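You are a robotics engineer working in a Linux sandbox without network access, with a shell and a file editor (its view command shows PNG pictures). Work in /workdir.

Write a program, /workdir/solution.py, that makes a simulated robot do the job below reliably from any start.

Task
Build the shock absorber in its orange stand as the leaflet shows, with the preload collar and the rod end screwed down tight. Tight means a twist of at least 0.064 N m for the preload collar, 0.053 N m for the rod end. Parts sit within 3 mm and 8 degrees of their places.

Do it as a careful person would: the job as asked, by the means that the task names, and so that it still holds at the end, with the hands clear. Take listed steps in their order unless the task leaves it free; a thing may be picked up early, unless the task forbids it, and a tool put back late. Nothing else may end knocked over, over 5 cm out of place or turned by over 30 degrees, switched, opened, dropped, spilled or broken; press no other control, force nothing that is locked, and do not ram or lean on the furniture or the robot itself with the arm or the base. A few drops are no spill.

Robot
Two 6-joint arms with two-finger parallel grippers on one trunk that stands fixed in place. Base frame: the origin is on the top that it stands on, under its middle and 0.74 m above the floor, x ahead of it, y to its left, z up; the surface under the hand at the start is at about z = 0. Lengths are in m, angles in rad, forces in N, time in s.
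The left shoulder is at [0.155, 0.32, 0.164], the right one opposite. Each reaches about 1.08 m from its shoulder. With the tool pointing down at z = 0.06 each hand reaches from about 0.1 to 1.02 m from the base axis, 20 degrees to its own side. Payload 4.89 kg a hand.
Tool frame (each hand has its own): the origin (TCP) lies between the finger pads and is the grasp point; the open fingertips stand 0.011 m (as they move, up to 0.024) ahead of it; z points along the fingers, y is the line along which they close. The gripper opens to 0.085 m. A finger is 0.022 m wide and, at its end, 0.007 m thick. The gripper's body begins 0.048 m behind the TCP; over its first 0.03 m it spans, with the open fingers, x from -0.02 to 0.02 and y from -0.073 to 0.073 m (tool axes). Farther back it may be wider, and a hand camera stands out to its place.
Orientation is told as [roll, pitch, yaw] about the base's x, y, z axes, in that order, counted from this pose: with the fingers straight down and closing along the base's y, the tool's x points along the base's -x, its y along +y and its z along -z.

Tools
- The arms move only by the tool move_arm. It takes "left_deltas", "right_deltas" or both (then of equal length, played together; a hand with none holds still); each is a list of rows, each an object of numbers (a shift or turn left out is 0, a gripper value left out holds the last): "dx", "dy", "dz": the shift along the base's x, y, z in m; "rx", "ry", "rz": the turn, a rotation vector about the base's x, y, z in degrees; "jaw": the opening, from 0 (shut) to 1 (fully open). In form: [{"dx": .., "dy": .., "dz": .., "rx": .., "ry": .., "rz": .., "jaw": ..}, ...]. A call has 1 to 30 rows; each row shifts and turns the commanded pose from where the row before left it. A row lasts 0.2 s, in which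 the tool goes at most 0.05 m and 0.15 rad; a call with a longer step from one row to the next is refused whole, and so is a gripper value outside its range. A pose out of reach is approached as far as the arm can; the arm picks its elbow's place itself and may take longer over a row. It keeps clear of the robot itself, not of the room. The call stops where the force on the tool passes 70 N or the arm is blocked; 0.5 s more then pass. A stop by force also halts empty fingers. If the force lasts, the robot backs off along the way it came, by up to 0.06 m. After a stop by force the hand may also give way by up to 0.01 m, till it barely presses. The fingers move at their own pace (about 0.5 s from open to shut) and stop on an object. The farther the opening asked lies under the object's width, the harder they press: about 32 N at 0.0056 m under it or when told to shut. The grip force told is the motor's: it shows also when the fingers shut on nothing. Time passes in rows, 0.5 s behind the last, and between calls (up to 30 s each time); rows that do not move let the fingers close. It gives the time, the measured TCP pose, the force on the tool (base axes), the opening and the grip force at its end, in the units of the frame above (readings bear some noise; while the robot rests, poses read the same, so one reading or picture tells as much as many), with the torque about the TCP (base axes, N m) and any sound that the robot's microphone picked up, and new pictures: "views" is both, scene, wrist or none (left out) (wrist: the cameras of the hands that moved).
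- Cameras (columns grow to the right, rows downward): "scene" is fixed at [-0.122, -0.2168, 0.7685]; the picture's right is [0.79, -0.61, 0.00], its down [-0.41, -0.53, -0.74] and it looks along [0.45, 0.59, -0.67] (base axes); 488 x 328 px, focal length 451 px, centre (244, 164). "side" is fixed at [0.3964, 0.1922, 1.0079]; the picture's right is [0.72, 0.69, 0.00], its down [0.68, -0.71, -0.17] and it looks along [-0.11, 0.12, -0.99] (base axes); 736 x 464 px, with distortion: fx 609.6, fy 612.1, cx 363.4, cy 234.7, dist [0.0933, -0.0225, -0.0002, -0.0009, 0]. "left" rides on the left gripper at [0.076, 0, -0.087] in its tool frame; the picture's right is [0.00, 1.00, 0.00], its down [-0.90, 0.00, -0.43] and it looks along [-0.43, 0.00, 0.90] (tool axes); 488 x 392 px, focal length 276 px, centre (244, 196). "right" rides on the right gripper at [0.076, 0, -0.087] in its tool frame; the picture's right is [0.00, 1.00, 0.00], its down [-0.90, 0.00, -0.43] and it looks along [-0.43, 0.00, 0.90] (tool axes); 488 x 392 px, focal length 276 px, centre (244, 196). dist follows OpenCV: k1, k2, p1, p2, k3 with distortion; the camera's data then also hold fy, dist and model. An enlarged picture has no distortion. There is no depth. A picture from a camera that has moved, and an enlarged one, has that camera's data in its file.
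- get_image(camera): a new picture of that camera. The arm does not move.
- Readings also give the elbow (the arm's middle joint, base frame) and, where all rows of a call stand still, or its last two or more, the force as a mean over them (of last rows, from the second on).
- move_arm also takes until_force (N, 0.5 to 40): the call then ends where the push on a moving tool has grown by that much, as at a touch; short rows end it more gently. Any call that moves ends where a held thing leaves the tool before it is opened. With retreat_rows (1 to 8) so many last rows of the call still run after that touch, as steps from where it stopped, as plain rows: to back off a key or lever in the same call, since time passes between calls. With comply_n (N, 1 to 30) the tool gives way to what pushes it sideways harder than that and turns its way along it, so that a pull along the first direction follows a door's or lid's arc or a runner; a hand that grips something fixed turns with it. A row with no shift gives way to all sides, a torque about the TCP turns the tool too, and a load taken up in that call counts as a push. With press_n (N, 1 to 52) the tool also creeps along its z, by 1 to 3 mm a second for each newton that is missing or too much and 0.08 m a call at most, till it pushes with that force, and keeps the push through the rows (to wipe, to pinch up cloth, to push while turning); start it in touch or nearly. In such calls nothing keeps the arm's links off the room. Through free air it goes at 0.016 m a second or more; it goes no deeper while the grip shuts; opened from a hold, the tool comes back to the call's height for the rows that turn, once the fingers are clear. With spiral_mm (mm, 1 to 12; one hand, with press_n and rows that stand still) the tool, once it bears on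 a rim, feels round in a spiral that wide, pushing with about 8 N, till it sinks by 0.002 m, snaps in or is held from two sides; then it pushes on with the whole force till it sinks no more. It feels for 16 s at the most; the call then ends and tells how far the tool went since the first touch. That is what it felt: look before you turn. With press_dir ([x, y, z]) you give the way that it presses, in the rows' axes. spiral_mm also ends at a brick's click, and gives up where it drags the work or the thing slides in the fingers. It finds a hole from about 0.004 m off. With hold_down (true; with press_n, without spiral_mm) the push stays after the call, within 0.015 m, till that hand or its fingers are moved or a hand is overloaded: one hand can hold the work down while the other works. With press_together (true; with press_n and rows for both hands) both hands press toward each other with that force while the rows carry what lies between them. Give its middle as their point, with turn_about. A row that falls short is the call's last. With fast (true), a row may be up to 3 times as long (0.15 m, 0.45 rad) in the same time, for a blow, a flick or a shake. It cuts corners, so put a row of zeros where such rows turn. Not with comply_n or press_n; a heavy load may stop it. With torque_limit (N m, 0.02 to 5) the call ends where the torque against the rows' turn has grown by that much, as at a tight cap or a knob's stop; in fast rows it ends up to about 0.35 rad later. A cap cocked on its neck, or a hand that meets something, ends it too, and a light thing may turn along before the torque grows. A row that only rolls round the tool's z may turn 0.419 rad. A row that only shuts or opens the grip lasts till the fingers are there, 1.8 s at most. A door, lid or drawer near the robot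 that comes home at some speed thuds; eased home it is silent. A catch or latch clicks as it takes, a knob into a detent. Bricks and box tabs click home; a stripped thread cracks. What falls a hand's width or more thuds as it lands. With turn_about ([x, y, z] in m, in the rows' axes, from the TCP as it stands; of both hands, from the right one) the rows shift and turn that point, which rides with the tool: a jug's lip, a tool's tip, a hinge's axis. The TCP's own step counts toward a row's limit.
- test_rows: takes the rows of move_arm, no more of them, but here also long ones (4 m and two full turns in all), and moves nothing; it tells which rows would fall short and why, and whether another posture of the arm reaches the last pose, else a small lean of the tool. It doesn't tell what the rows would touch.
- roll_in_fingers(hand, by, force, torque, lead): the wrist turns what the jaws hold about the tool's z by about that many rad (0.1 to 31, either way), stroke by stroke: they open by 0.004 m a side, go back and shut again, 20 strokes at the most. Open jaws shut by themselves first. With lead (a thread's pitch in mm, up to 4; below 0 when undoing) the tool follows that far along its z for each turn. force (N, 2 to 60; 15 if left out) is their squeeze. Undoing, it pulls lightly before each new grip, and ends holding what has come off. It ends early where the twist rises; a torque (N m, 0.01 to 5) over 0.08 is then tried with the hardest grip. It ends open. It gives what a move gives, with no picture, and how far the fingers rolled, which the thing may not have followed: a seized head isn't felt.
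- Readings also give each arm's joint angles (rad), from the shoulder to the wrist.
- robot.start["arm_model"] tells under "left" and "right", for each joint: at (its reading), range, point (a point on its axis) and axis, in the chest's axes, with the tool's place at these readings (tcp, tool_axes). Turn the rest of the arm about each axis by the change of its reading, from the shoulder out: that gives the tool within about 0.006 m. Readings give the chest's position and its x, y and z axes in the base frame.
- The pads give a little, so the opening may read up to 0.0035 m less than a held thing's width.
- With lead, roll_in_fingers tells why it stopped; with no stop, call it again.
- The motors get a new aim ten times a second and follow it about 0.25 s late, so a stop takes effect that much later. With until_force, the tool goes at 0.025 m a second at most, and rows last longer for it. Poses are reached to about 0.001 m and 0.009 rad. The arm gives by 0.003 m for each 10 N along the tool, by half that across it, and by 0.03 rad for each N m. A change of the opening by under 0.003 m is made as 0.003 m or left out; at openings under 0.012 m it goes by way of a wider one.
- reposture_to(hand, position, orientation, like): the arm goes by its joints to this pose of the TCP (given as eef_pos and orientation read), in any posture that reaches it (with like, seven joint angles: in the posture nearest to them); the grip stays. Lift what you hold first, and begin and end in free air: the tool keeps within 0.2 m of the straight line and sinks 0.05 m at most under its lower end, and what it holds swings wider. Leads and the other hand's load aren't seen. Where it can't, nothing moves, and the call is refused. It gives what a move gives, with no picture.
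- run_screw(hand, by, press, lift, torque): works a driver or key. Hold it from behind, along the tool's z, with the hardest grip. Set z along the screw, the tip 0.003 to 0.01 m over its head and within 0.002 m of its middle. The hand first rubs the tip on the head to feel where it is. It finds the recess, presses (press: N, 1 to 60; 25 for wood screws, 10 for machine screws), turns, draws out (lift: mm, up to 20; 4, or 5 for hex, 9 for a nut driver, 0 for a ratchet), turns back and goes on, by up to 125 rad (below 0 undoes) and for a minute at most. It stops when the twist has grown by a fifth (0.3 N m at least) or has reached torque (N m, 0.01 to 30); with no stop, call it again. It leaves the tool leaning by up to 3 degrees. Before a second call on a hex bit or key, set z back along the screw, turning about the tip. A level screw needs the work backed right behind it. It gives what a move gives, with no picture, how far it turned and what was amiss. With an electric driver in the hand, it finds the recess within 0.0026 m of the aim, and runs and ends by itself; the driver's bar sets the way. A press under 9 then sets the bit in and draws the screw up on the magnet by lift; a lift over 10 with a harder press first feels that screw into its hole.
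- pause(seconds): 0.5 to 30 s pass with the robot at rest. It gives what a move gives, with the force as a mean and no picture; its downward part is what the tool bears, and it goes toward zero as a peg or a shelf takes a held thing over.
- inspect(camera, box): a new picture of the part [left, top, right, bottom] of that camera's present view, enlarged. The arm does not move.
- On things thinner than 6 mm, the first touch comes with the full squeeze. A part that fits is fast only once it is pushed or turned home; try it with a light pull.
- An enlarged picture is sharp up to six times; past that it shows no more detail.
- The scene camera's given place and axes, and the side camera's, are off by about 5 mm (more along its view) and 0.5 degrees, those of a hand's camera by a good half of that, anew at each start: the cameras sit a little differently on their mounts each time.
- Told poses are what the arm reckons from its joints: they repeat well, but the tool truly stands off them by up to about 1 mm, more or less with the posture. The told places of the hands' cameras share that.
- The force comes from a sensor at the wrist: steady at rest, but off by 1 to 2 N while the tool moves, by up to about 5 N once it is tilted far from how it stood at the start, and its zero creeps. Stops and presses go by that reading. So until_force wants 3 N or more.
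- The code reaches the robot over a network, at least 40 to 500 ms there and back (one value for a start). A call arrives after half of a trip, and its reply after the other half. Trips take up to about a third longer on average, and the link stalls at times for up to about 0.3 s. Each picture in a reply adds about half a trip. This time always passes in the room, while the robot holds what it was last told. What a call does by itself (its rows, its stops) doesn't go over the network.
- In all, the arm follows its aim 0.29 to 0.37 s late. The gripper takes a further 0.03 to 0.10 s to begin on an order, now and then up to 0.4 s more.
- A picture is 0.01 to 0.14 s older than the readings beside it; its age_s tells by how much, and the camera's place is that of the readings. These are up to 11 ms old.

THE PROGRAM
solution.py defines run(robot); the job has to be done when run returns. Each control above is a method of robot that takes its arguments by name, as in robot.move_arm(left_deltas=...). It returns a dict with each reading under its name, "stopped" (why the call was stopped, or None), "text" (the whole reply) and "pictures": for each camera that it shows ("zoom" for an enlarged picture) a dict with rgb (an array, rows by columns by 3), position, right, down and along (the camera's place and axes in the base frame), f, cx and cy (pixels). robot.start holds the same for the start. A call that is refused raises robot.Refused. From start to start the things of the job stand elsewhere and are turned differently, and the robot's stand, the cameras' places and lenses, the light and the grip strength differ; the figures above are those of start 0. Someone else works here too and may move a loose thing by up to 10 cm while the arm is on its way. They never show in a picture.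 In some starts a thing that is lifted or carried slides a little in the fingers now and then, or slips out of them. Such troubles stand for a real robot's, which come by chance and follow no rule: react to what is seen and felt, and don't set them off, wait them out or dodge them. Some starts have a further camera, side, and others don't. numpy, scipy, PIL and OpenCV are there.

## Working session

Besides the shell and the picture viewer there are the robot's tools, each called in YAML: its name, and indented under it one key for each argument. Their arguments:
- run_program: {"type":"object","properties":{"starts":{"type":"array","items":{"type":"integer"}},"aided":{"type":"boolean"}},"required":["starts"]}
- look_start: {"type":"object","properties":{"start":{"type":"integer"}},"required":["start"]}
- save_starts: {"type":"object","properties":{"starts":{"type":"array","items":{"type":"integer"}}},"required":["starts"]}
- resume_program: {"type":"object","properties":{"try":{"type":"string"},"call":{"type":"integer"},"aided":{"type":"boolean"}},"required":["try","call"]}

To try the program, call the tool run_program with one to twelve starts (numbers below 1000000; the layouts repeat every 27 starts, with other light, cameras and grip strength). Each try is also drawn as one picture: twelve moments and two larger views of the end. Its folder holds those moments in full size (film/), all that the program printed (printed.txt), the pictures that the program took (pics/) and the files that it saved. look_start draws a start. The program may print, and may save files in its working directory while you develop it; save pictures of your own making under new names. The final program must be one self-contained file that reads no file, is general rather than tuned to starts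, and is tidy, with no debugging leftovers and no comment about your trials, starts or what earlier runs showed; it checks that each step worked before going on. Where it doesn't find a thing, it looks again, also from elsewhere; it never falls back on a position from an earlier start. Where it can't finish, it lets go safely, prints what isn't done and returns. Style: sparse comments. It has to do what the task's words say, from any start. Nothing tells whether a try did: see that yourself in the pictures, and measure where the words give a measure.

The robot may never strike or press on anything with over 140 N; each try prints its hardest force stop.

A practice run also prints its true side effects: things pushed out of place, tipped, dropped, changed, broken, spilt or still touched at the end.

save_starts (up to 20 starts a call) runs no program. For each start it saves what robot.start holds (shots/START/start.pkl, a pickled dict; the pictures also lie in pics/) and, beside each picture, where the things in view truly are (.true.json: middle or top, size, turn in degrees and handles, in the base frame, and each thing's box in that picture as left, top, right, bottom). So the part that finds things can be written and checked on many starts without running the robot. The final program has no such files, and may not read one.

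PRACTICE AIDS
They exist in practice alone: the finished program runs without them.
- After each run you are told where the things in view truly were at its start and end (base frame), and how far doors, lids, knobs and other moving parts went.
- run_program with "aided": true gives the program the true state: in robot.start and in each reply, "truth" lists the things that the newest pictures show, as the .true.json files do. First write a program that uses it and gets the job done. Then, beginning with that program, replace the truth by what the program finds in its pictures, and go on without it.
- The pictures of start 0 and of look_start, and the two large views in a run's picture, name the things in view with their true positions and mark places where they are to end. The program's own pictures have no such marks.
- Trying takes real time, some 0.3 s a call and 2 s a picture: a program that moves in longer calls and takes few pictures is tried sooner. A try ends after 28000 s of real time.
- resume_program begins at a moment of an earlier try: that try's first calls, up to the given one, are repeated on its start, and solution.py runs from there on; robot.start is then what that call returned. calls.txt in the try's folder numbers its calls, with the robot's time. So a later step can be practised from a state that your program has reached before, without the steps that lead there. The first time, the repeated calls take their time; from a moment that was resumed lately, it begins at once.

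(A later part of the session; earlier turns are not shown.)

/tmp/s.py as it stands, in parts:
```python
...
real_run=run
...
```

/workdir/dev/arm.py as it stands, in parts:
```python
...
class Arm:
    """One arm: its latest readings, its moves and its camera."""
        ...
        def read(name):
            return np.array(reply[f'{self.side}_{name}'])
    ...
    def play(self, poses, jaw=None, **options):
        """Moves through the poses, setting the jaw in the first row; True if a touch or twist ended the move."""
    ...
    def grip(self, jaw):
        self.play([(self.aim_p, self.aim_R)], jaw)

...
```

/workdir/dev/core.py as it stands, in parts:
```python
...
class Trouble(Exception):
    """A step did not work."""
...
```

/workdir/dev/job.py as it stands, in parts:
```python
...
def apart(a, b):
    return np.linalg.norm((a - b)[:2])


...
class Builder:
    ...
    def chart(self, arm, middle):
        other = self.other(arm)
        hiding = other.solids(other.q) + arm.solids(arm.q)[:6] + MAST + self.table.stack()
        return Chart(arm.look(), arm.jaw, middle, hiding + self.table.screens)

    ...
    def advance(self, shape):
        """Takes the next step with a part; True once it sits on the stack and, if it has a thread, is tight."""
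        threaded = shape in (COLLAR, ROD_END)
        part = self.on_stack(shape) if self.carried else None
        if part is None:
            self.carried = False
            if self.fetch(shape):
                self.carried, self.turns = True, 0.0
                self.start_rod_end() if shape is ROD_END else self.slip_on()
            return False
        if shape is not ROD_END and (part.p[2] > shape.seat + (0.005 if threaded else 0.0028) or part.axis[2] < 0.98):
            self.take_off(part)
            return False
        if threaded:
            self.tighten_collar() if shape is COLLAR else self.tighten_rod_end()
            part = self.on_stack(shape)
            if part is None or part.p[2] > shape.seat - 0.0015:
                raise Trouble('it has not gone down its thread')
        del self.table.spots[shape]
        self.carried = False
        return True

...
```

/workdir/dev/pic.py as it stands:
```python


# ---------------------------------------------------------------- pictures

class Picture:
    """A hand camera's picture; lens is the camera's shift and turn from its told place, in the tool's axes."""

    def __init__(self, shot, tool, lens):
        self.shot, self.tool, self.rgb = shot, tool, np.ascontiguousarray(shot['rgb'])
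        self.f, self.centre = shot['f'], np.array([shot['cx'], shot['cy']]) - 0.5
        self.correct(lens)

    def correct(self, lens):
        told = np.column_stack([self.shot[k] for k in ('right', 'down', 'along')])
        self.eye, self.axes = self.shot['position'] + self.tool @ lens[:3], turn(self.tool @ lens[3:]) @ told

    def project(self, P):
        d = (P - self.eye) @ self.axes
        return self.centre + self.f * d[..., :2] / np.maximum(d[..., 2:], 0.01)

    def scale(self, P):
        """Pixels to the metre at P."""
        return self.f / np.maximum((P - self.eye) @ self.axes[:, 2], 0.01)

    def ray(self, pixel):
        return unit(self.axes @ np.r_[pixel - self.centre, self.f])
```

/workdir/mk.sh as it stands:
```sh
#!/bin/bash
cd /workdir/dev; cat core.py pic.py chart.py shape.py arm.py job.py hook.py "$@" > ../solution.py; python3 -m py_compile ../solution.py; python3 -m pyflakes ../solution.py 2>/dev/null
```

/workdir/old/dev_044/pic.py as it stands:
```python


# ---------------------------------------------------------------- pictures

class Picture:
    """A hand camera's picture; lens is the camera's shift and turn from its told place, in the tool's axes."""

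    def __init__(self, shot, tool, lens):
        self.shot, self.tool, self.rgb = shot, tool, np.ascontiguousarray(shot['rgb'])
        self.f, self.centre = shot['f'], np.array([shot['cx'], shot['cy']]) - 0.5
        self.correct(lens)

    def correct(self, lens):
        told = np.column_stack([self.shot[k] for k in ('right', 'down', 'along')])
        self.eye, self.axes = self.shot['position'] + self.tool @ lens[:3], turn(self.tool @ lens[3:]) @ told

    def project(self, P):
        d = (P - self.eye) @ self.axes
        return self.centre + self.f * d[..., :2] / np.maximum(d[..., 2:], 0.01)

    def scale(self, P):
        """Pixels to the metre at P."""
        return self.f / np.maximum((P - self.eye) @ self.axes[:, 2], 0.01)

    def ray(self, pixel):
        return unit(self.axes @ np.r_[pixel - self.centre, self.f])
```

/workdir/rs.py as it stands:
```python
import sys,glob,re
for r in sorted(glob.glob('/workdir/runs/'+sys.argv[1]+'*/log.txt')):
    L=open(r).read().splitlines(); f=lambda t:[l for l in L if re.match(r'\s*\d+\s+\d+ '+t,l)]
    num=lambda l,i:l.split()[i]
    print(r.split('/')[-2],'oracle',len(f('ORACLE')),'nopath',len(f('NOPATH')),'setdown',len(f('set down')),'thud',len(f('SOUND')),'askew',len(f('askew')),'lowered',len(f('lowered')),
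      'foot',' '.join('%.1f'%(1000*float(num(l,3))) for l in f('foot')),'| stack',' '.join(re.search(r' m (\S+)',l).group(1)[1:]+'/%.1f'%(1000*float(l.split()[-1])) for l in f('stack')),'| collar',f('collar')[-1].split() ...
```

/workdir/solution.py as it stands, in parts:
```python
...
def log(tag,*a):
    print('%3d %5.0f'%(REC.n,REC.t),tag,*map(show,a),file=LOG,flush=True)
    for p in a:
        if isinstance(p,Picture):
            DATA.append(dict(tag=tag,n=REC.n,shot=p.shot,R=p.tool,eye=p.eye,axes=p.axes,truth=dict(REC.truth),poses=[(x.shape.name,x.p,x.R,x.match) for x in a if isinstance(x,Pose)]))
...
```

run_program:
  starts: [18,19,20,21,22,23,25,26]
  aided: true

```text
start 18: the program ran to its end; ended at 694 s after 371 calls; force stops 0; side effects: none; picture: runs/046_start18/film.png
truly, at the start (base frame, m): short spring middle [0.194, 0.008, 0.009], turned 167.0 degrees; spring coupler middle [0.198, -0.14, 0.007], turned -76.0 degrees; bump stop middle [0.33, 0.047, 0.007], turned -139.0 degrees; long spring middle [0.451, -0.238, 0.023], turned -110.0 degrees; spring seat middle [0.335, -0.404, 0.006], turned -38.0 degrees; preload collar middle [0.281, -0.256, 0.006], turned 68.0 degrees; rod end middle [0.393, -0.149, 0.005], turned 29.0 degrees; shock body middle [0.3, -0.13, 0.075], turned -90.0 degrees; leaflet middle [0.618, 0.044, 0.133], turned -93.0 degrees; gearbox cover middle [0.375, -0.578, 0.016], turned -87.0 degrees; peg stand middle [0.36, -0.32, 0.009], turned -90.0 degrees; skate bearing middle [0.276, -0.538, 0.017], turned -90.0 degrees; leaflet middle [0.619, -0.82, 0.133], turned -90.0 degrees
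truly, at the end (base frame, m): short spring middle [0.3, -0.13, 0.058], turned 123.0 degrees; spring coupler middle [0.3, -0.13, 0.07], turned -62.0 degrees; bump stop middle [0.3, -0.13, 0.099], turned -158.0 degrees; long spring middle [0.3, -0.13, 0.096], turned -40.0 degrees; spring seat middle [0.3, -0.13, 0.121], turned -131.0 degrees; preload collar middle [0.3, -0.13, 0.046], turned 31.0 degrees; rod end middle [0.3, -0.13, 0.141], turned -89.0 degrees
The shock absorber is built.
calls 371 t 693.7 cpu 18

start 19: the program ran to its end; ended at 805 s after 430 calls; force stops 0; side effects: none; picture: runs/046_start19/film.png
truly, at the start (base frame, m): short spring middle [0.385, 0.329, 0.009], turned 66.0 degrees; spring coupler middle [0.206, 0.142, 0.007], turned 5.0 degrees; bump stop middle [0.363, -0.022, 0.007], turned 153.0 degrees; long spring middle [0.308, 0.347, 0.023], turned -80.0 degrees; spring seat middle [0.247, 0.262, 0.006], turned 104.0 degrees; preload collar middle [0.351, 0.227, 0.006], turned -93.0 degrees; rod end middle [0.338, 0.436, 0.005], turned -149.0 degrees; peg stand middle [0.36, 0.08, 0.009], turned -90.0 degrees; shock body middle [0.3, 0.27, 0.075], turned -90.0 degrees; leaflet middle [0.596, 0.338, 0.133], turned -98.0 degrees; skate bearing middle [0.276, -0.138, 0.017], turned -90.0 degrees; gearbox cover middle [0.375, -0.178, 0.016], turned -87.0 degrees
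truly, at the end (base frame, m): short spring middle [0.3, 0.27, 0.058], turned 69.0 degrees; bump stop middle [0.3, 0.27, 0.099], turned 118.0 degrees; long spring middle [0.3, 0.269, 0.096], turned -119.0 degrees; spring seat middle [0.3, 0.269, 0.121], turned -159.0 degrees; preload collar middle [0.3, 0.27, 0.046], turned -101.0 degrees; rod end middle [0.3, 0.27, 0.141], turned -90.0 degrees
spring seat: it slipped out of the fingers
The shock absorber is built.
calls 430 t 805.3 cpu 22

start 20: the program ran to its end; ended at 747 s after 419 calls; force stops 0; side effects: none; picture: runs/046_start20/film.png
truly, at the start (base frame, m): short spring middle [0.206, 0.444, 0.009], turned 43.0 degrees; spring coupler middle [0.291, 0.389, 0.007], turned 24.0 degrees; bump stop middle [0.234, 0.388, 0.007], turned -69.0 degrees; long spring middle [0.394, 0.417, 0.023], turned -71.0 degrees; spring seat middle [0.324, 0.204, 0.006], turned -118.0 degrees; preload collar middle [0.359, 0.295, 0.006], turned 113.0 degrees; rod end middle [0.259, 0.071, 0.005], turned -125.0 degrees; leaflet middle [0.548, 0.412, 0.133], turned -90.0 degrees; gearbox cover middle [0.325, -0.128, 0.016], turned -87.0 degrees; peg stand middle [0.31, 0.13, 0.009], turned -90.0 degrees; skate bearing middle [0.226, -0.088, 0.017], turned -90.0 degrees; skate bearing middle [0.226, -0.13, 0.017], turned -90.0 degrees; skate bearing middle [0.184, -0.088, 0.017], turned -90.0 degrees; skate bearing middle [0.226, -0.172, 0.017], turned -90.0 degrees; skate bearing middle [0.184, -0.13, 0.017], turned -90.0 degrees; bearing rack middle [0.205, -0.13, 0.009], turned -90.0 degrees
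truly, at the end (base frame, m): short spring middle [0.25, 0.32, 0.058], turned 34.0 degrees; spring coupler middle [0.25, 0.32, 0.07], turned 5.0 degrees; bump stop middle [0.25, 0.32, 0.099], turned -96.0 degrees; long spring middle [0.25, 0.319, 0.096], turned -51.0 degrees; spring seat middle [0.25, 0.32, 0.121], turned -148.0 degrees; preload collar middle [0.25, 0.32, 0.046], turned 116.0 degrees; rod end middle [0.25, 0.32, 0.141], turned 90.0 degrees
The shock absorber is built.
calls 419 t 747.4 cpu 19

start 21: the program ran to its end; ended at 708 s after 355 calls; force stops 0; side effects: none; picture: runs/046_start21/film.png
truly, at the start (base frame, m): short spring middle [0.326, -0.264, 0.009], turned 126.0 degrees; spring coupler middle [0.428, 0.03, 0.007], turned -120.0 degrees; bump stop middle [0.387, -0.052, 0.007], turned 80.0 degrees; long spring middle [0.277, 0.071, 0.023], turned 88.0 degrees; spring seat middle [0.185, -0.109, 0.006], turned -75.0 degrees; preload collar middle [0.272, -0.281, 0.006], turned -83.0 degrees; rod end middle [0.355, -0.175, 0.005], turned -13.0 degrees; leaflet middle [0.607, -0.011, 0.133], turned -95.0 degrees; gearbox cover middle [0.375, -0.578, 0.016], turned -87.0 degrees; skate bearing middle [0.276, -0.538, 0.017], turned -90.0 degrees; skate bearing middle [0.276, -0.58, 0.017], turned -90.0 degrees; skate bearing middle [0.276, -0.622, 0.017], turned -90.0 degrees; shock body middle [0.3, -0.13, 0.075], turned -90.0 degrees; skate bearing middle [0.234, -0.538, 0.017], turned -90.0 degrees; skate bearing middle [0.234, -0.58, 0.017], turned -90.0 degrees; bearing rack middle [0.255, -0.58, 0.009], turned -90.0 degrees
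truly, at the end (base frame, m): short spring middle [0.3, -0.13, 0.058], turned 15.0 degrees; spring coupler middle [0.3, -0.13, 0.07], turned -111.0 degrees; bump stop middle [0.3, -0.13, 0.099], turned 68.0 degrees; long spring middle [0.301, -0.13, 0.096], turned 67.0 degrees; spring seat middle [0.3, -0.13, 0.121], turned -67.0 degrees; preload collar middle [0.3, -0.13, 0.046], turned -145.0 degrees; rod end middle [0.3, -0.13, 0.141], turned -90.0 degrees
The shock absorber is built.
calls 355 t 708.0 cpu 18

start 22: the program ran to its end; ended at 830 s after 375 calls; force stops 0; side effects: none; picture: runs/046_start22/film.png
truly, at the start (base frame, m): short spring middle [0.244, 0.136, 0.009], turned 18.0 degrees; spring coupler middle [0.23, 0.23, 0.007], turned -130.0 degrees; bump stop middle [0.237, 0.05, 0.007], turned 168.0 degrees; long spring middle [0.204, 0.35, 0.023], turned 162.0 degrees; spring seat middle [0.442, 0.11, 0.006], turned -79.0 degrees; preload collar middle [0.364, 0.153, 0.006], turned 179.0 degrees; rod end middle [0.192, -0.016, 0.005], turned 98.0 degrees; leaflet middle [0.59, 0.362, 0.133], turned -92.0 degrees; peg stand middle [0.36, -0.02, 0.009], turned -90.0 degrees; shock body middle [0.3, 0.17, 0.075], turned -90.0 degrees; gearbox cover middle [0.375, -0.278, 0.016], turned -87.0 degrees
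truly, at the end (base frame, m): short spring middle [0.3, 0.17, 0.058], turned -70.0 degrees; spring coupler middle [0.3, 0.17, 0.07], turned -119.0 degrees; bump stop middle [0.3, 0.17, 0.099], turned -169.0 degrees; long spring middle [0.3, 0.17, 0.096], turned -147.0 degrees; spring seat middle [0.3, 0.17, 0.121], turned -129.0 degrees; preload collar middle [0.3, 0.17, 0.046], turned 175.0 degrees; rod end middle [0.3, 0.17, 0.141], turned -90.0 degrees
rod end: it slipped out of the fingers
The shock absorber is built.
calls 375 t 829.9 cpu 19

start 23: the program ran to its end; ended at 699 s after 373 calls; force stops 0; side effects: none; picture: runs/046_start23/film.png
truly, at the start (base frame, m): short spring middle [0.373, -0.01, 0.009], turned 148.0 degrees; spring coupler middle [0.215, 0.318, 0.007], turned 168.0 degrees; bump stop middle [0.252, 0.254, 0.007], turned -168.0 degrees; long spring middle [0.185, 0.467, 0.023], turned 172.0 degrees; spring seat middle [0.288, 0.037, 0.006], turned 113.0 degrees; preload collar middle [0.352, 0.342, 0.006], turned -5.0 degrees; rod end middle [0.377, 0.259, 0.005], turned 42.0 degrees; peg stand middle [0.36, 0.08, 0.009], turned -90.0 degrees; gearbox cover middle [0.375, -0.178, 0.016], turned -87.0 degrees; skate bearing middle [0.276, -0.138, 0.017], turned -90.0 degrees; skate bearing middle [0.234, -0.138, 0.017], turned -90.0 degrees; skate bearing middle [0.276, -0.18, 0.017], turned -90.0 degrees; skate bearing middle [0.234, -0.18, 0.017], turned -90.0 degrees; bearing rack middle [0.255, -0.18, 0.009], turned -90.0 degrees; skate bearing middle [0.276, -0.222, 0.017], turned -90.0 degrees; shock body middle [0.3, 0.27, 0.075], turned -90.0 degrees
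truly, at the end (base frame, m): short spring middle [0.3, 0.27, 0.058], turned 62.0 degrees; spring coupler middle [0.299, 0.27, 0.07], turned -139.0 degrees; bump stop middle [0.3, 0.27, 0.099], turned -26.0 degrees; long spring middle [0.299, 0.27, 0.096], turned 154.0 degrees; spring seat middle [0.3, 0.27, 0.121], turned 55.0 degrees; preload collar middle [0.3, 0.27, 0.046], turned -13.0 degrees; rod end middle [0.3, 0.27, 0.141], turned -90.0 degrees
The shock absorber is built.
calls 373 t 698.8 cpu 17

start 25: the program ran to its end; ended at 933 s after 450 calls; force stops 0; side effects: none; picture: runs/046_start25/film.png
truly, at the start (base frame, m): short spring middle [0.247, 0.095, 0.009], turned 138.0 degrees; spring coupler middle [0.345, 0.5, 0.007], turned 137.0 degrees; bump stop middle [0.378, 0.283, 0.007], turned -165.0 degrees; long spring middle [0.164, 0.303, 0.023], turned -164.0 degrees; spring seat middle [0.308, 0.091, 0.006], turned 70.0 degrees; preload collar middle [0.418, 0.469, 0.006], turned 68.0 degrees; rod end middle [0.423, 0.215, 0.005], turned 146.0 degrees; leaflet middle [0.559, 0.466, 0.133], turned -91.0 degrees; gearbox cover middle [0.325, -0.078, 0.016], turned -87.0 degrees; peg stand middle [0.31, 0.18, 0.009], turned -90.0 degrees; bearing rack middle [0.205, -0.08, 0.009], turned -90.0 degrees; shock body middle [0.25, 0.37, 0.075], turned -90.0 degrees
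truly, at the end (base frame, m): short spring middle [0.25, 0.37, 0.058], turned 46.0 degrees; spring coupler middle [0.25, 0.37, 0.07], turned 164.0 degrees; bump stop middle [0.25, 0.37, 0.099], turned -29.0 degrees; long spring middle [0.25, 0.37, 0.096], turned 173.0 degrees; spring seat middle [0.25, 0.37, 0.121], turned -13.0 degrees; preload collar middle [0.25, 0.37, 0.046], turned 106.0 degrees; rod end middle [0.25, 0.37, 0.141], turned 90.0 degrees
The shock absorber is built.
calls 450 t 933.2 cpu 22

start 26: the program ran to its end; ended at 824 s after 397 calls; force stops 0; side effects: none; picture: runs/046_start26/film.png
truly, at the start (base frame, m): short spring middle [0.416, 0.28, 0.009], turned -141.0 degrees; spring coupler middle [0.3, 0.242, 0.007], turned -29.0 degrees; bump stop middle [0.338, 0.504, 0.007], turned 25.0 degrees; long spring middle [0.24, 0.285, 0.023], turned -2.0 degrees; spring seat middle [0.317, 0.075, 0.006], turned -82.0 degrees; preload collar middle [0.389, 0.348, 0.006], turned -102.0 degrees; rod end middle [0.325, 0.435, 0.005], turned 11.0 degrees; peg stand middle [0.36, 0.13, 0.009], turned -90.0 degrees; gearbox cover middle [0.375, -0.128, 0.016], turned -87.0 degrees; skate bearing middle [0.276, -0.088, 0.017], turned -90.0 degrees
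truly, at the end (base frame, m): short spring middle [0.299, 0.32, 0.058], turned -142.0 degrees; spring coupler middle [0.299, 0.32, 0.07], turned -52.0 degrees; bump stop middle [0.3, 0.32, 0.099], turned 44.0 degrees; long spring middle [0.3, 0.321, 0.096], turned 15.0 degrees; spring seat middle [0.3, 0.32, 0.121], turned -167.0 degrees; preload collar middle [0.3, 0.32, 0.046], turned -75.0 degrees; rod end middle [0.3, 0.32, 0.141], turned 91.0 degrees
The shock absorber is built.
calls 397 t 823.7 cpu 17
```

```bash
cd /workdir; python3 rs.py 046 | cut -c1-260; cat > fin.sh <<'E'
#!/bin/bash
cd /workdir/dev; cat core.py pic.py chart.py shape.py arm.py job.py | grep -vE '^\s*log\(' > ../solution.py; cd ..; python3 -m py_compile solution.py; python3 -m pyflakes solution.py 2>/dev/null; grep -n "log(" solution.py | grep -v np.log; awk 'length>120{print FILENAME": "FNR": "length}' solution.py; wc solution.py
E
chmod +x fin.sh; ./fin.sh; python3 -c "import pyflakes" ; for s in 19 22; do grep -B4 -A10 TROUBLE runs/046_start$s/log.txt | cut -c1-200; done
```

```text
046_start18 oracle 0 nopath 0 setdown 1 thud 0 askew 0 lowered 8 foot 134.7 131.3 | stack .63/-1.0 .59/-5.1 .64/0.2 .50/-0.6 .51/-0.5 .50/-0.6 .53/-0.5 .69/-1.1 .77/-5.8 | collar 4.07 twist ['6.42', '0.19']
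046_start19 oracle 0 nopath 0 setdown 1 thud 0 askew 0 lowered 8 foot 136.3 133.0 | stack .64/1.0 .63/-2.5 .62/1.8 .50/1.5 .58/1.4 .50/1.0 .60/1.6 .72/0.6 .77/-3.7 | collar 4.08 twist ['6.42', '0.17']
046_start20 oracle 0 nopath 0 setdown 2 thud 0 askew 0 lowered 8 foot 136.1 132.8 | stack .50/-0.7 .52/-3.4 .51/-0.6 .44/0.8 .53/0.6 .47/0.4 .57/0.7 .69/0.4 .62/-3.6 | collar 4.07 twist ['6.42', '0.19']
046_start21 oracle 0 nopath 0 setdown 0 thud 0 askew 0 lowered 8 foot 134.9 131.6 | stack .62/-0.7 .61/-5.4 .62/-0.6 .56/0.1 .50/-0.3 .53/-1.0 .56/0.4 .63/-0.2 .73/-5.3 | collar 4.08 twist ['6.42', '0.17']
046_start22 oracle 0 nopath 0 setdown 0 thud 0 askew 0 lowered 8 foot 135.4 132.1 | stack .63/-0.1 .55/-3.5 .66/-0.3 .60/0.2 .54/0.6 .50/-1.2 .60/0.3 .14/-3.0 .72/-0.2 .72/-4.9 | collar 4.12 twist ['6.42', '0.17']
046_start23 oracle 0 nopath 0 setdown 0 thud 0 askew 0 lowered 8 foot 135.7 132.2 | stack .63/-0.3 .59/-3.9 .56/-1.0 .52/0.3 .56/-0.3 .56/-0.3 .69/0.2 .75/-0.2 .76/-4.8 | collar 4.15 twist ['6.42', '0.19']
046_start25 oracle 0 nopath 0 setdown 1 thud 0 askew 0 lowered 8 foot 136.2 132.9 | stack .61/0.5 .55/-3.2 .54/1.0 .52/1.4 .56/1.4 .47/0.2 .55/1.4 .77/0.5 .79/-3.6 | collar 4.97 twist ['6.42', '0.19']
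046_start26 oracle 0 nopath 0 setdown 1 thud 0 askew 0 lowered 8 foot 136.1 132.7 | stack .67/1.1 .58/-2.8 .74/1.9 .61/1.6 .59/1.9 .51/1.4 .63/1.6 .78/1.2 .78/-3.4 | collar 4.13 twist ['6.42', '0.18']
solution.py: 387: 125
solution.py: 417: 129
solution.py: 534: 123
solution.py: 981: 122
solution.py: 1093: 131
solution.py: 1126: 121
solution.py: 1156: 124
solution.py: 1163: 121
solution.py: 1210: 121
solution.py: 1314: 122
solution.py: 1340: 124
solution.py: 1370: 122
 1532  9178 74213 solution.py
277   484 grasp right True [ 0.  38.6] (0, 0) None
278   484 hover <spring seat [247.1 262.6   6. ] ax [0. 0. 1.] m 0.79 err [ 0.1  0.6 -0. ] tilt 0> 
283   491 grip 0.0276 22.9 [-0.0005  0.0003 -0.    ]
284   493 STOP stopped in row 4 (right hand): the held thing left the tool; the commanded pose is now the measured one
284   493 TROUBLE it slipped out of the fingers
290   497 identify spring seat [0.33 0.7  0.55 0.29 0.34 0.45 0.45 0.39 0.39] [0.4  0.81 0.62 0.14 0.34 0.34 0.49 0.24 0.39]
290   497 peer <spring seat [247.7 261.8   6. ] ax [0. 0. 1.] m 0.70 err [ 0.7 -0.2  0. ] tilt 0> True 
292   501 grasp right True [20.  38.6] (0, 0) None
293   501 hover <spring seat [247.  262.5   6. ] ax [0. 0. 1.] m 0.80 err [-0.   0.5  0. ] tilt 0> 
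298   509 grip 0.0284 23.0 [-0.0003  0.0002 -0.    ]
304   522 held <spring seat [302.5 267.7 153.9] ax [-0. -0.  1.] m 0.78 err [ 0.5 -0.3 -0.1] tilt 3>  <spring seat [300.3 269.8 153.2] ax [-0. -0.  1.] m 0.80 err [-1.7  1.8 -0.8] tilt 3>
307   528 lowered True [0. 0. 0.] 0.11602260959619994 0.1155
312   534 stack <spring seat [300.1 270.1 123.1] ax [0. 0. 1.] m 0.60 err [0.1 0.1 1.1] tilt 0>  0.0016208644687970425
317   540 identify rod end [0.58] [0.65]
317   540 peer <rod end [338.2 437.4   4.8] ax [-0.5   0.86 -0.08] m 0.58 err [ 0.2  1.4 -0.2] tilt 95> True 
261   549 grasp right True [188.367  53.   ] (0, 0) None
262   549 hover <rod end [191.4 -15.6   4.8] ax [ 0.99  0.15 -0.08] m 0.82 err [-0.6  0.4 -0.2] tilt 95> 
267   558 grip 0.0115 33.8 [-0.0001  0.0001 -0.0001]
270   563 STOP stopped in row 8 (right hand): the held thing left the tool; the commanded pose is now the measured one
270   563 TROUBLE it slipped out of the fingers
274   570 stack <rod end [299.7 167.7 142.5] ax [0. 0. 1.] m 0.14 err [133.7 268.7 137.5] tilt 95>  -0.0029748530035363374
279   576 identify rod end [0.19] [0.26]
279   576 peer <rod end [202.  -15.4   4.8] ax [-0.09  0.99 -0.08] m 0.19 err [36.  85.6 -0.2] tilt 95> True 
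283   580 identify rod end [0.72] [0.79]
283   580 peer <rod end [ 165.5 -100.6    4.8] ax [-0.21  0.97 -0.08] m 0.72 err [-0.5  0.4 -0.2] tilt 95> True 
285   587 grasp right True [282.2685  53.    ] (0, 0) None
286   587 hover <rod end [ 166.  -100.4    4.8] ax [-0.23  0.97 -0.08] m 0.78 err [-0.   0.6 -0.2] tilt 95> 
291   596 grip 0.0115 33.8 [-0.0007  0.0001  0.0003]
294   604 rod end heading 0.41000000000000014 147.48177627442587
296   606 held <rod end [299.9 170.6 156.9] ax [0. 0. 1.] m 0.78 err [-0.1 -0.4  0.9] tilt 0>  <rod end [299.9 170.6 156.6] ax [0. 0. 1.] m 0.78 err [-0.1 -0.4  0.6] tilt 0>Traceback (most recent call last):
  File "<string>", line 1, in <module>
    import pyflakes
ModuleNotFoundError: No module named 'pyflakes'
```

```bash
cd /workdir; python3 - <<'E'
def sub(f,a,b):
    s=open(f).read(); assert s.count(a)==1,(f,a,s.count(a))
    open(f,'w').write(s.replace(a,b))
sub('dev/job.py','(0.005 if threaded else 0.0028)','(0.005 if threaded else 0.0032)')
sub('dev/job.py','part.p[2] > shape.seat - 0.0015:','part.p[2] > shape.seat - 0.001:')
E
cat > dev/e24.py <<'E'
def experiment(robot):
    rng=np.random.default_rng(int(abs(robot.start['pictures']['scene']['rgb'].astype(int).sum())%100000))
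    dropped=set(); play=Arm.play
    def drop_play(self,poses,jaw=None,**o):
        if self.held and jaw is None and not o and len(poses)>7 and self.held.shape.name not in dropped and abs(self.aim_p[2]-poses[-1][0][2])+apart(self.aim_p,poses[-1][0])>.08:
            dropped.add(self.held.shape.name)
            if rng.random()<.8:
                k=rng.integers(1,len(poses)-3); play(self,poses[:k]); n=self.held.shape.name; j=self.jaw; self.held=None
                play(self,poses[k:k+2],self.width+.012); self.grip(j); robot.pause(seconds=2)
                log('DROPPED',n,self.p)
                raise Trouble('it slipped out of the fingers')
        return play(self,poses,jaw,**o)
    Arm.play=drop_play
    real_run(robot)
E
./mk.sh e24.py
```

```text
(no output)
```

run_program:
  starts: [28,29,31,35,36,40]
  aided: true

```text
start 28: the program ran to its end; ended at 1320 s after 732 calls; force stops 0; side effects: none; picture: runs/047_start28/film.png
truly, at the start (base frame, m): short spring middle [0.204, 0.198, 0.009], turned -9.0 degrees; spring coupler middle [0.191, 0.343, 0.007], turned 35.0 degrees; bump stop middle [0.094, 0.249, 0.007], turned -74.0 degrees; long spring middle [0.376, 0.332, 0.023], turned 156.0 degrees; spring seat middle [0.172, 0.046, 0.006], turned -1.0 degrees; preload collar middle [0.245, 0.111, 0.006], turned 142.0 degrees; rod end middle [0.306, 0.353, 0.005], turned 64.0 degrees; leaflet middle [0.53, 0.405, 0.133], turned -89.0 degrees; peg stand middle [0.31, 0.08, 0.009], turned -90.0 degrees; gearbox cover middle [0.325, -0.178, 0.016], turned -87.0 degrees; skate bearing middle [0.226, -0.138, 0.017], turned -90.0 degrees; skate bearing middle [0.226, -0.18, 0.017], turned -90.0 degrees; shock body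 middle [0.25, 0.27, 0.075], turned -90.0 degrees
truly, at the end (base frame, m): short spring middle [0.25, 0.27, 0.058], turned 67.0 degrees; spring coupler middle [0.25, 0.27, 0.07], turned -27.0 degrees; bump stop middle [0.25, 0.27, 0.099], turned -90.0 degrees; long spring middle [0.424, 0.281, 0.013], turned 1.0 degrees; spring seat middle [0.25, 0.27, 0.111], turned 161.0 degrees; preload collar middle [0.25, 0.27, 0.047], turned 79.0 degrees; rod end middle [0.301, 0.352, 0.005], turned 69.0 degrees
preload collar: it slipped out of the fingers
short spring: it slipped out of the fingers
long spring: it slipped out of the fingers
spring seat: it slipped out of the fingers
spring seat: it slipped out of the fingers
spring seat: the fingers came down on something
spring seat: the fingers cannot get round it
spring seat: the fingers cannot get round it
spring seat: the fingers cannot get round it
spring seat: the fingers came down on something
spring seat: the fingers came down on something
spring seat: the fingers cannot get round it
spring seat: the fingers cannot get round it
spring seat: the fingers came down on something
spring seat: the fingers cannot get round it
spring seat: the fingers cannot get round it
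spring seat: the fingers cannot get round it
spring seat: the fingers cannot get round it
spring seat: the fingers came down on something
spring seat: the fingers cannot get round it
spring seat: the fingers came down on something
spring seat: the fingers cannot get round it
spring seat: the fingers cannot get round it
spring seat: the fingers cannot get round it
spring seat: the fingers cannot get round it
Not done, gave up on the spring seat. Still to fit: spring seat, rod end.
calls 732 t 1319.6 cpu 308

start 29: the program ran to its end; ended at 955 s after 509 calls; force stops 0; side effects: none; picture: runs/047_start29/film.png
truly, at the start (base frame, m): short spring middle [0.412, -0.295, 0.009], turned -180.0 degrees; spring coupler middle [0.21, -0.1, 0.007], turned 160.0 degrees; bump stop middle [0.243, -0.208, 0.007], turned 27.0 degrees; long spring middle [0.261, 0.084, 0.023], turned 160.0 degrees; spring seat middle [0.094, -0.065, 0.006], turned 105.0 degrees; preload collar middle [0.358, -0.157, 0.006], turned -23.0 degrees; rod end middle [0.306, -0.282, 0.005], turned -32.0 degrees; shock body middle [0.3, -0.13, 0.075], turned -90.0 degrees; gearbox cover middle [0.375, -0.578, 0.016], turned -87.0 degrees; leaflet middle [0.595, -0.08, 0.133], turned -98.0 degrees; skate bearing middle [0.276, -0.538, 0.017], turned -90.0 degrees; skate bearing middle [0.276, -0.58, 0.017], turned -90.0 degrees; skate bearing middle [0.276, -0.622, 0.017], turned -90.0 degrees; skate bearing middle [0.234, -0.538, 0.017], turned -90.0 degrees; bearing rack middle [0.255, -0.58, 0.009], turned -90.0 degrees; leaflet middle [0.619, -0.82, 0.133], turned -90.0 degrees
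truly, at the end (base frame, m): short spring middle [0.301, -0.13, 0.058], turned 161.0 degrees; spring coupler middle [0.3, -0.13, 0.07], turned 99.0 degrees; bump stop middle [0.3, -0.13, 0.099], turned 16.0 degrees; long spring middle [0.301, -0.13, 0.096], turned 131.0 degrees; spring seat middle [0.3, -0.13, 0.121], turned 146.0 degrees; preload collar middle [0.3, -0.13, 0.046], turned -107.0 degrees; rod end middle [0.3, -0.13, 0.141], turned -89.0 degrees
preload collar: it slipped out of the fingers
short spring: it slipped out of the fingers
spring coupler: it slipped out of the fingers
long spring: it slipped out of the fingers
spring seat: it slipped out of the fingers
The shock absorber is built.
calls 509 t 954.5 cpu 32

start 31: the program ran to its end; ended at 1173 s after 635 calls; force stops 0; side effects: none; picture: runs/047_start31/film.png
truly, at the start (base frame, m): short spring middle [0.288, -0.125, 0.009], turned 17.0 degrees; spring coupler middle [0.297, 0.099, 0.007], turned 158.0 degrees; bump stop middle [0.32, 0.027, 0.007], turned 12.0 degrees; long spring middle [0.454, -0.064, 0.023], turned 18.0 degrees; spring seat middle [0.494, -0.273, 0.006], turned 164.0 degrees; preload collar middle [0.23, -0.006, 0.006], turned 78.0 degrees; rod end middle [0.214, -0.117, 0.005], turned -66.0 degrees; leaflet middle [0.627, 0.112, 0.133], turned -90.0 degrees; gearbox cover middle [0.375, -0.478, 0.016], turned -87.0 degrees; shock body middle [0.3, -0.03, 0.075], turned -90.0 degrees; leaflet middle [0.619, -0.72, 0.133], turned -90.0 degrees; skate bearing middle [0.276, -0.48, 0.017], turned -90.0 degrees; skate bearing middle [0.276, -0.522, 0.017], turned -90.0 degrees; skate bearing middle [0.276, -0.438, 0.017], turned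 -90.0 degrees; bearing rack middle [0.255, -0.48, 0.009], turned -90.0 degrees; skate bearing middle [0.234, -0.522, 0.017], turned -90.0 degrees
truly, at the end (base frame, m): short spring middle [0.3, -0.03, 0.058], turned -178.0 degrees; spring coupler middle [0.3, -0.03, 0.07], turned 45.0 degrees; bump stop middle [0.3, -0.03, 0.099], turned 32.0 degrees; long spring middle [0.299, -0.029, 0.096], turned 61.0 degrees; spring seat middle [0.3, -0.03, 0.121], turned 21.0 degrees; preload collar middle [0.3, -0.03, 0.046], turned 118.0 degrees; rod end middle [0.3, -0.03, 0.141], turned 91.0 degrees
preload collar: it slipped out of the fingers
short spring: it slipped out of the fingers
short spring: it is no longer where it was seen
spring coupler: it slipped out of the fingers
bump stop: it slipped out of the fingers
long spring: it slipped out of the fingers
rod end: it slipped out of the fingers
The shock absorber is built.
calls 635 t 1173.0 cpu 42

start 35: the program ran to its end; ended at 961 s after 543 calls; force stops 0; side effects: none; picture: runs/047_start35/film.png
truly, at the start (base frame, m): short spring middle [0.348, 0.215, 0.009], turned -26.0 degrees; spring coupler middle [0.234, 0.498, 0.007], turned 132.0 degrees; bump stop middle [0.347, 0.435, 0.007], turned 113.0 degrees; long spring middle [0.158, 0.342, 0.023], turned 94.0 degrees; spring seat middle [0.303, 0.392, 0.006], turned -163.0 degrees; preload collar middle [0.129, 0.177, 0.006], turned 64.0 degrees; rod end middle [0.411, 0.236, 0.005], turned 179.0 degrees; leaflet middle [0.56, 0.359, 0.133], turned -86.0 degrees; peg stand middle [0.31, 0.13, 0.009], turned -90.0 degrees; gearbox cover middle [0.325, -0.128, 0.016], turned -87.0 degrees; skate bearing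 middle [0.226, -0.088, 0.017], turned -90.0 degrees; shock body middle [0.25, 0.32, 0.075], turned -90.0 degrees; skate bearing middle [0.184, -0.088, 0.017], turned -90.0 degrees; skate bearing middle [0.226, -0.13, 0.017], turned -90.0 degrees
truly, at the end (base frame, m): short spring middle [0.25, 0.32, 0.058], turned 34.0 degrees; spring coupler middle [0.249, 0.32, 0.07], turned -6.0 degrees; bump stop middle [0.25, 0.32, 0.099], turned 138.0 degrees; long spring middle [0.249, 0.32, 0.096], turned 97.0 degrees; spring seat middle [0.25, 0.32, 0.121], turned -160.0 degrees; preload collar middle [0.25, 0.32, 0.046], turned -12.0 degrees; rod end middle [0.25, 0.32, 0.141], turned 91.0 degrees
preload collar: it slipped out of the fingers
short spring: it slipped out of the fingers
spring coupler: it slipped out of the fingers
rod end: it slipped out of the fingers
The shock absorber is built.
calls 543 t 960.8 cpu 31

start 36: the program ran to its end; ended at 1706 s after 1173 calls; force stops 0; side effects: none; picture: runs/047_start36/film.png
truly, at the start (base frame, m): short spring middle [0.279, -0.045, 0.009], turned 43.0 degrees; spring coupler middle [0.241, 0.072, 0.007], turned 107.0 degrees; bump stop middle [0.27, 0.409, 0.007], turned 66.0 degrees; long spring middle [0.24, 0.327, 0.023], turned -89.0 degrees; spring seat middle [0.419, -0.001, 0.006], turned -136.0 degrees; preload collar middle [0.245, 0.142, 0.006], turned 125.0 degrees; rod end middle [0.146, 0.211, 0.005], turned -39.0 degrees; peg stand middle [0.31, 0.03, 0.009], turned -90.0 degrees; leaflet middle [0.459, 0.379, 0.133], turned -97.0 degrees; shock body middle [0.25, 0.22, 0.075], turned -90.0 degrees; gearbox cover middle [0.325, -0.228, 0.016], turned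 -87.0 degrees
truly, at the end (base frame, m): short spring middle [0.25, 0.22, 0.058], turned -169.0 degrees; spring coupler middle [0.25, 0.22, 0.07], turned 78.0 degrees; bump stop middle [0.25, 0.22, 0.099], turned 120.0 degrees; long spring middle [0.25, 0.219, 0.096], turned 34.0 degrees; spring seat middle [0.25, 0.22, 0.122], turned 158.0 degrees; preload collar middle [0.25, 0.22, 0.047], turned 83.0 degrees; rod end middle [0.105, 0.339, 0.005], turned -67.0 degrees
short spring: it slipped out of the fingers
bump stop: it slipped out of the fingers
long spring: it slipped out of the fingers
rod end: it slipped out of the fingers
rod end: it slipped out of the fingers
rod end: the left arm was stopped: out of reach
rod end: the left arm was stopped: out of reach
rod end: the fingers did not close on it
rod end: the fingers cannot get round it
rod end: the fingers cannot get round it
rod end: the fingers cannot get round it
rod end: the fingers cannot get round it
rod end: the fingers cannot get round it
rod end: the fingers cannot get round it
rod end: the fingers cannot get round it
rod end: the fingers cannot get round it
rod end: the fingers cannot get round it
rod end: the fingers cannot get round it
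rod end: the fingers cannot get round it
rod end: the fingers cannot get round it
rod end: the fingers cannot get round it
rod end: the fingers cannot get round it
rod end: the fingers cannot get round it
rod end: the fingers cannot get round it
rod end: the fingers cannot get round it
Not done, gave up on the rod end. Still to fit: rod end.
calls 1173 t 1705.8 cpu 254

start 40: the program ran to its end; ended at 1263 s after 698 calls; force stops 0; side effects: none; picture: runs/047_start40/film.png
truly, at the start (base frame, m): short spring middle [0.088, -0.049, 0.009], turned -168.0 degrees; spring coupler middle [0.246, 0.141, 0.007], turned -67.0 degrees; bump stop middle [0.348, -0.028, 0.007], turned -76.0 degrees; long spring middle [0.137, 0.079, 0.023], turned -168.0 degrees; spring seat middle [0.165, 0.218, 0.006], turned -135.0 degrees; preload collar middle [0.37, 0.253, 0.006], turned 168.0 degrees; rod end middle [0.239, 0.262, 0.01], turned 20.0 degrees; peg stand middle [0.31, 0.03, 0.009], turned -90.0 degrees; leaflet middle [0.526, 0.393, 0.133], turned -88.0 degrees; shock body middle [0.25, 0.22, 0.075], turned -90.0 degrees; gearbox cover middle [0.325, -0.228, 0.016], turned -87.0 degrees; skate bearing middle [0.226, -0.188, 0.017], turned -90.0 degrees
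truly, at the end (base frame, m): short spring middle [0.25, 0.22, 0.058], turned 143.0 degrees; spring coupler middle [0.25, 0.22, 0.07], turned -64.0 degrees; bump stop middle [0.25, 0.22, 0.099], turned -135.0 degrees; long spring middle [0.25, 0.22, 0.096], turned 151.0 degrees; spring seat middle [0.25, 0.22, 0.122], turned 157.0 degrees; preload collar middle [0.25, 0.22, 0.046], turned -29.0 degrees; rod end middle [0.25, 0.22, 0.142], turned -44.0 degrees
preload collar: it slipped out of the fingers
short spring: it slipped out of the fingers
spring coupler: it slipped out of the fingers
long spring: it slipped out of the fingers
spring seat: it slipped out of the fingers
rod end: it slipped out of the fingers
The shock absorber is built.
calls 698 t 1262.8 cpu 45
```

```bash
cd /workdir; grep -A45 "DROPPED long" runs/047_start28/log.txt | grep -v ORACLE | cut -c1-210; echo; grep -A70 "DROPPED rod" runs/047_start40/log.txt | grep -v ORACLE| cut -c1-210
```

```text
301   525 DROPPED long spring [0.2971 0.2917 0.1752]
301   525 TROUBLE it slipped out of the fingers
305   529 stack <long spring [249.4 271.9  95.5] ax [0. 0. 1.] m 0.01 err [-76.6 -64.1  78.5] tilt 80>  -0.00047050096386572204
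305   529 askew <long spring [249.5 266.2  87. ] ax [-0.17 -0.31  0.94] m -0.03 err [-76.5 -69.8  70. ] tilt 80> 
310   536 identify long spring [0.08 0.04] [0.15 0.15]
310   536 peer <long spring [358.8 316.   13.3] ax [1.   0.01 0.  ] m 0.08 err [ 32.8 -20.   -3.7] tilt 80> True 
314   538 identify long spring [0.33 0.19] [0.4 0.3]
314   538 peer <long spring [326.9 341.7  13.3] ax [-0.53  0.84  0.  ] m 0.33 err [ 0.9  5.7 -3.7] tilt 80> True 
318   543 identify long spring [0.29 0.23] [0.36 0.34]
318   543 peer <long spring [ 325.4 -127.4   13.3] ax [-0.34  0.94  0.  ] m 0.29 err [  -0.6 -463.4   -3.7] tilt 80> True 
334   563 identify long spring [0.45 0.29] [0.52 0.4 ]
334   563 peer <long spring [322.6 338.2  13.3] ax [-0.66  0.75  0.  ] m 0.45 err [-3.4  2.2 -3.7] tilt 80> True 
337   572 grasp right True [131.2554  52.    ] (0, 0) -37.99999999999999
338   572 hover <long spring [325.8 335.6  13.3] ax [-0.64  0.77  0.  ] m 0.25 err [-0.2 -0.4 -3.7] tilt 80> 
343   581 grip 0.0268 24.3 [-0.0001  0.     -0.0002]
346   588 set down [0.36   0.2712 0.    ] [120. -38.] [ 0.001   0.0024 -1.    ] 0.0
355   598 identify long spring [0.4 0.6] [0.47 0.71]
355   598 peer <long spring [354.9 280.2  23. ] ax [0. 0. 1.] m 0.60 err [-0.1  1.2  0. ] tilt 180> True 
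357   606 grasp right True [-70.   38.6] (0, 0) None
358   606 hover <long spring [355.6 280.2  23. ] ax [0. 0. 1.] m 0.61 err [0.6 1.2 0. ] tilt 180> 
363   616 grip 0.0268 23.8 [-0.0001  0.0003  0.0004]
368   626 held <long spring [249.2 271.1 172.2] ax [-0.  0.  1.] m 0.56 err [-0.8  1.1  3.2] tilt 179>  <long spring [249.4 270.4 169.6] ax [-0.  0.  1.] m 0.61 err [-0.6  0.4  0.6] tilt 179>
372   637 lowered True [0. 0. 0.] 0.07641114388648687 0.073
377   644 stack <long spring [249.4 270.8  96.2] ax [0. 0. 1.] m 0.47 err [-0.6  1.8  0.2] tilt 180>  0.00021116005388156778
382   649 identify spring seat [0.35 0.79 0.6 ] [0.42 0.9  0.67]
382   649 peer <spring seat [171.4  46.8   6. ] ax [0. 0. 1.] m 0.79 err [-0.6  0.8 -0. ] tilt 0> True 
384   653 grasp right True [-150.    38.6] (0, 0) None
385   653 hover <spring seat [171.8  47.    6. ] ax [0. 0. 1.] m 0.69 err [-0.2  1.  -0. ] tilt 0> 
390   661 grip 0.0284 23.8 [ 0.0001  0.0002 -0.    ]
394   666 SOUND ['heard: thud']
396   670 DROPPED spring seat [0.2334 0.2133 0.1705]
396   670 TROUBLE it slipped out of the fingers
400   675 stack <spring seat [250.  271.  116.3] ax [0. 0. 1.] m 0.35 err [-29.  113.  110.3] tilt 0>  -0.005150057779670786
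400   675 askew <spring seat [249.  270.7 118.5] ax [-0.09  0.34  0.93] m 0.42 err [-30.  112.7 112.5] tilt 0> 
407   688 grip 0.0265 23.7 [ 0.0007 -0.0002 -0.0004]
410   693 set down [0.305  0.1759 0.    ] [160.      38.6748] [-0.0013  0.0021  1.    ] 0.00035426304928918434
417   703 stack <spring seat [247.7 270.4 119.1] ax [0. 0. 1.] m 0.12 err [-30.3 113.4 113.1] tilt 0>  -0.0024149650040645315
417   703 askew <spring seat [242.6 269.1 112.3] ax [-0.36 -0.2   0.91] m 0.11 err [-35.4 112.1 106.3] tilt 0> 
421   706 identify spring seat [0.5  0.33 0.33] [0.57 0.44 0.4 ]
421   706 peer <spring seat [305.9 176.2  14.2] ax [ 0.93 -0.36  0.  ] m 0.50 err [27.9 19.2  8.2] tilt 0> True 
424   722 grasp right False [130.  12.] (-0.006, 0) 12.000000000000002
425   722 hover <spring seat [297.5 178.3  14.2] ax [ 0.92 -0.38  0.  ] m 0.57 err [19.5 21.3  8.2] tilt 0> 
431   733 grip 0.0265 23.9 [-0.0003 -0.0002  0.0053]
434   736 STOP stopped in row 4 (right hand): the held thing left the tool; the commanded pose is now the measured one
434   736 TROUBLE it slipped out of the fingers
440   741 identify spring seat [0.36 0.72 0.55] [0.43 0.83 0.62]

557   978 DROPPED rod end [0.2563 0.277  0.2361]
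557   978 TROUBLE it slipped out of the fingers
561   982 stack <rod end [251.1 222.4 137.8] ax [0. 0. 1.] m 0.19 err [ -79.9 -132.6  132.8] tilt 95>  -0.0076769636364289184
566   987 identify rod end [0.03] [0.1]
566   987 peer <rod end [244.5 323.3   4.8] ax [-0.12  0.99 -0.08] m 0.03 err [-86.5 -31.7  -0.2] tilt 95> True 
570   990 identify rod end [0.26] [0.33]
570   990 peer <rod end [ 98.  378.2   4.8] ax [-0.93 -0.35 -0.08] m 0.26 err [-233.    23.2   -0.2] tilt 95> True 
574   994 identify rod end [0.23 0.23 0.25] [0.15 0.23 0.1 ]
574   994 peer <rod end [238.4 184.1  10.8] ax [-0.99 -0.07 -0.08] m 0.23 err [ -92.6 -170.9    5.8] tilt 95> False 
578   999 identify rod end [0.23 0.22 0.31] [0.15 0.22 0.16]
578   999 peer <rod end [229.8 190.7  10.8] ax [-0.1  -0.99 -0.08] m 0.22 err [-101.2 -164.3    5.8] tilt 95> False 
594  1022 identify rod end [0.62] [0.69]
594  1022 peer <rod end [331.9 354.7   4.8] ax [-0.21  0.97 -0.08] m 0.62 err [ 0.9 -0.3 -0.2] tilt 95> True 
596  1026 grasp right True [282.0601   0.    ] (0, 0) 0.0
597  1026 hover <rod end [332.  354.8   4.8] ax [-0.21  0.97 -0.08] m 0.74 err [ 1.  -0.2 -0.2] tilt 95> 
602  1035 grip 0.0119 21.7 [ 0.0005  0.0002 -0.0001]
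605  1042 set down [0.2774 0.3674 0.    ] [40.  0.] [-0.763  -0.6398 -0.0917] 0.0009322922117787034
614  1054 identify rod end [0.61] [0.68]
614  1054 peer <rod end [276.8 366.6   4.8] ax [-0.75 -0.65 -0.08] m 0.61 err [ 0.8 -0.4 -0.2] tilt 95> True 
616  1059 grasp right True [41.0964 50.    ] (0, 0) None
617  1059 hover <rod end [277.3 366.7   4.8] ax [-0.75 -0.66 -0.08] m 0.82 err [ 1.3 -0.3 -0.2] tilt 95> 
622  1067 grip 0.0116 22.2 [-0.0001  0.0007 -0.0002]
625  1075 rod end heading 0.41000000000000014 327.52054616605005
627  1077 held <rod end [249.8 219.6 157.7] ax [ 0. -0.  1.] m 0.82 err [-0.2 -0.4 -0.3] tilt 0>  <rod end [249.8 219.6 157. ] ax [ 0. -0.  1.] m 0.82 err [-0.2 -0.4 -1. ] tilt 0>
630  1082 lowered True [0.0021 0.0034 0.    ] 0.135055222601915 0.1318
631  1082 held <rod end [253.2 223.4 148.8] ax [ 0. -0.  1.] m 0.82 err [ 0.2 -0.6 -0.2] tilt 0>  <rod end [253.2 223.4 148.7] ax [ 0. -0.  1.] m 0.82 err [ 0.2 -0.6 -0.3] tilt 0>
631  1082 foot 0.135055222601915 0.135055222601915
635  1088 lowered True [0. 0. 0.] 0.13319476845286565 0.1318
636  1088 held <rod end [251.1 219.8 147. ] ax [-0.  0.  1.] m 0.82 err [ 0.1 -0.2 -0. ] tilt 0>  <rod end [251.1 219.8 146.8] ax [-0.  0.  1.] m 0.82 err [ 0.1 -0.2 -0.2] tilt 0>
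636  1088 foot 0.13319476845286565 0.135055222601915
641  1094 stack <rod end [250.6 219.9 144.7] ax [0. 0. 1.] m 0.76 err [ 0.6 -0.1 -0.3] tilt 0>  -0.0007621263111036447
650  1113 rod end 0.42 0.0
654  1127 rod end 0.92 0.02
658  1140 rod end 1.42 0.02
662  1153 rod end 1.92 0.02
666  1167 rod end 2.42 -0.01
670  1180 rod end 2.92 -0.01
674  1193 rod end 3.42 0.01
678  1207 rod end 3.92 -0.01
682  1220 rod end 4.42 0.04
686  1234 rod end 4.92 0.17
690  1247 rod end 5.42 0.15
694  1252 stack <rod end [250.6 219.9 141.1] ax [0. 0. 1.] m 0.72 err [ 0.6 -0.1 -0.9] tilt 0>  -0.004376704961108813
```

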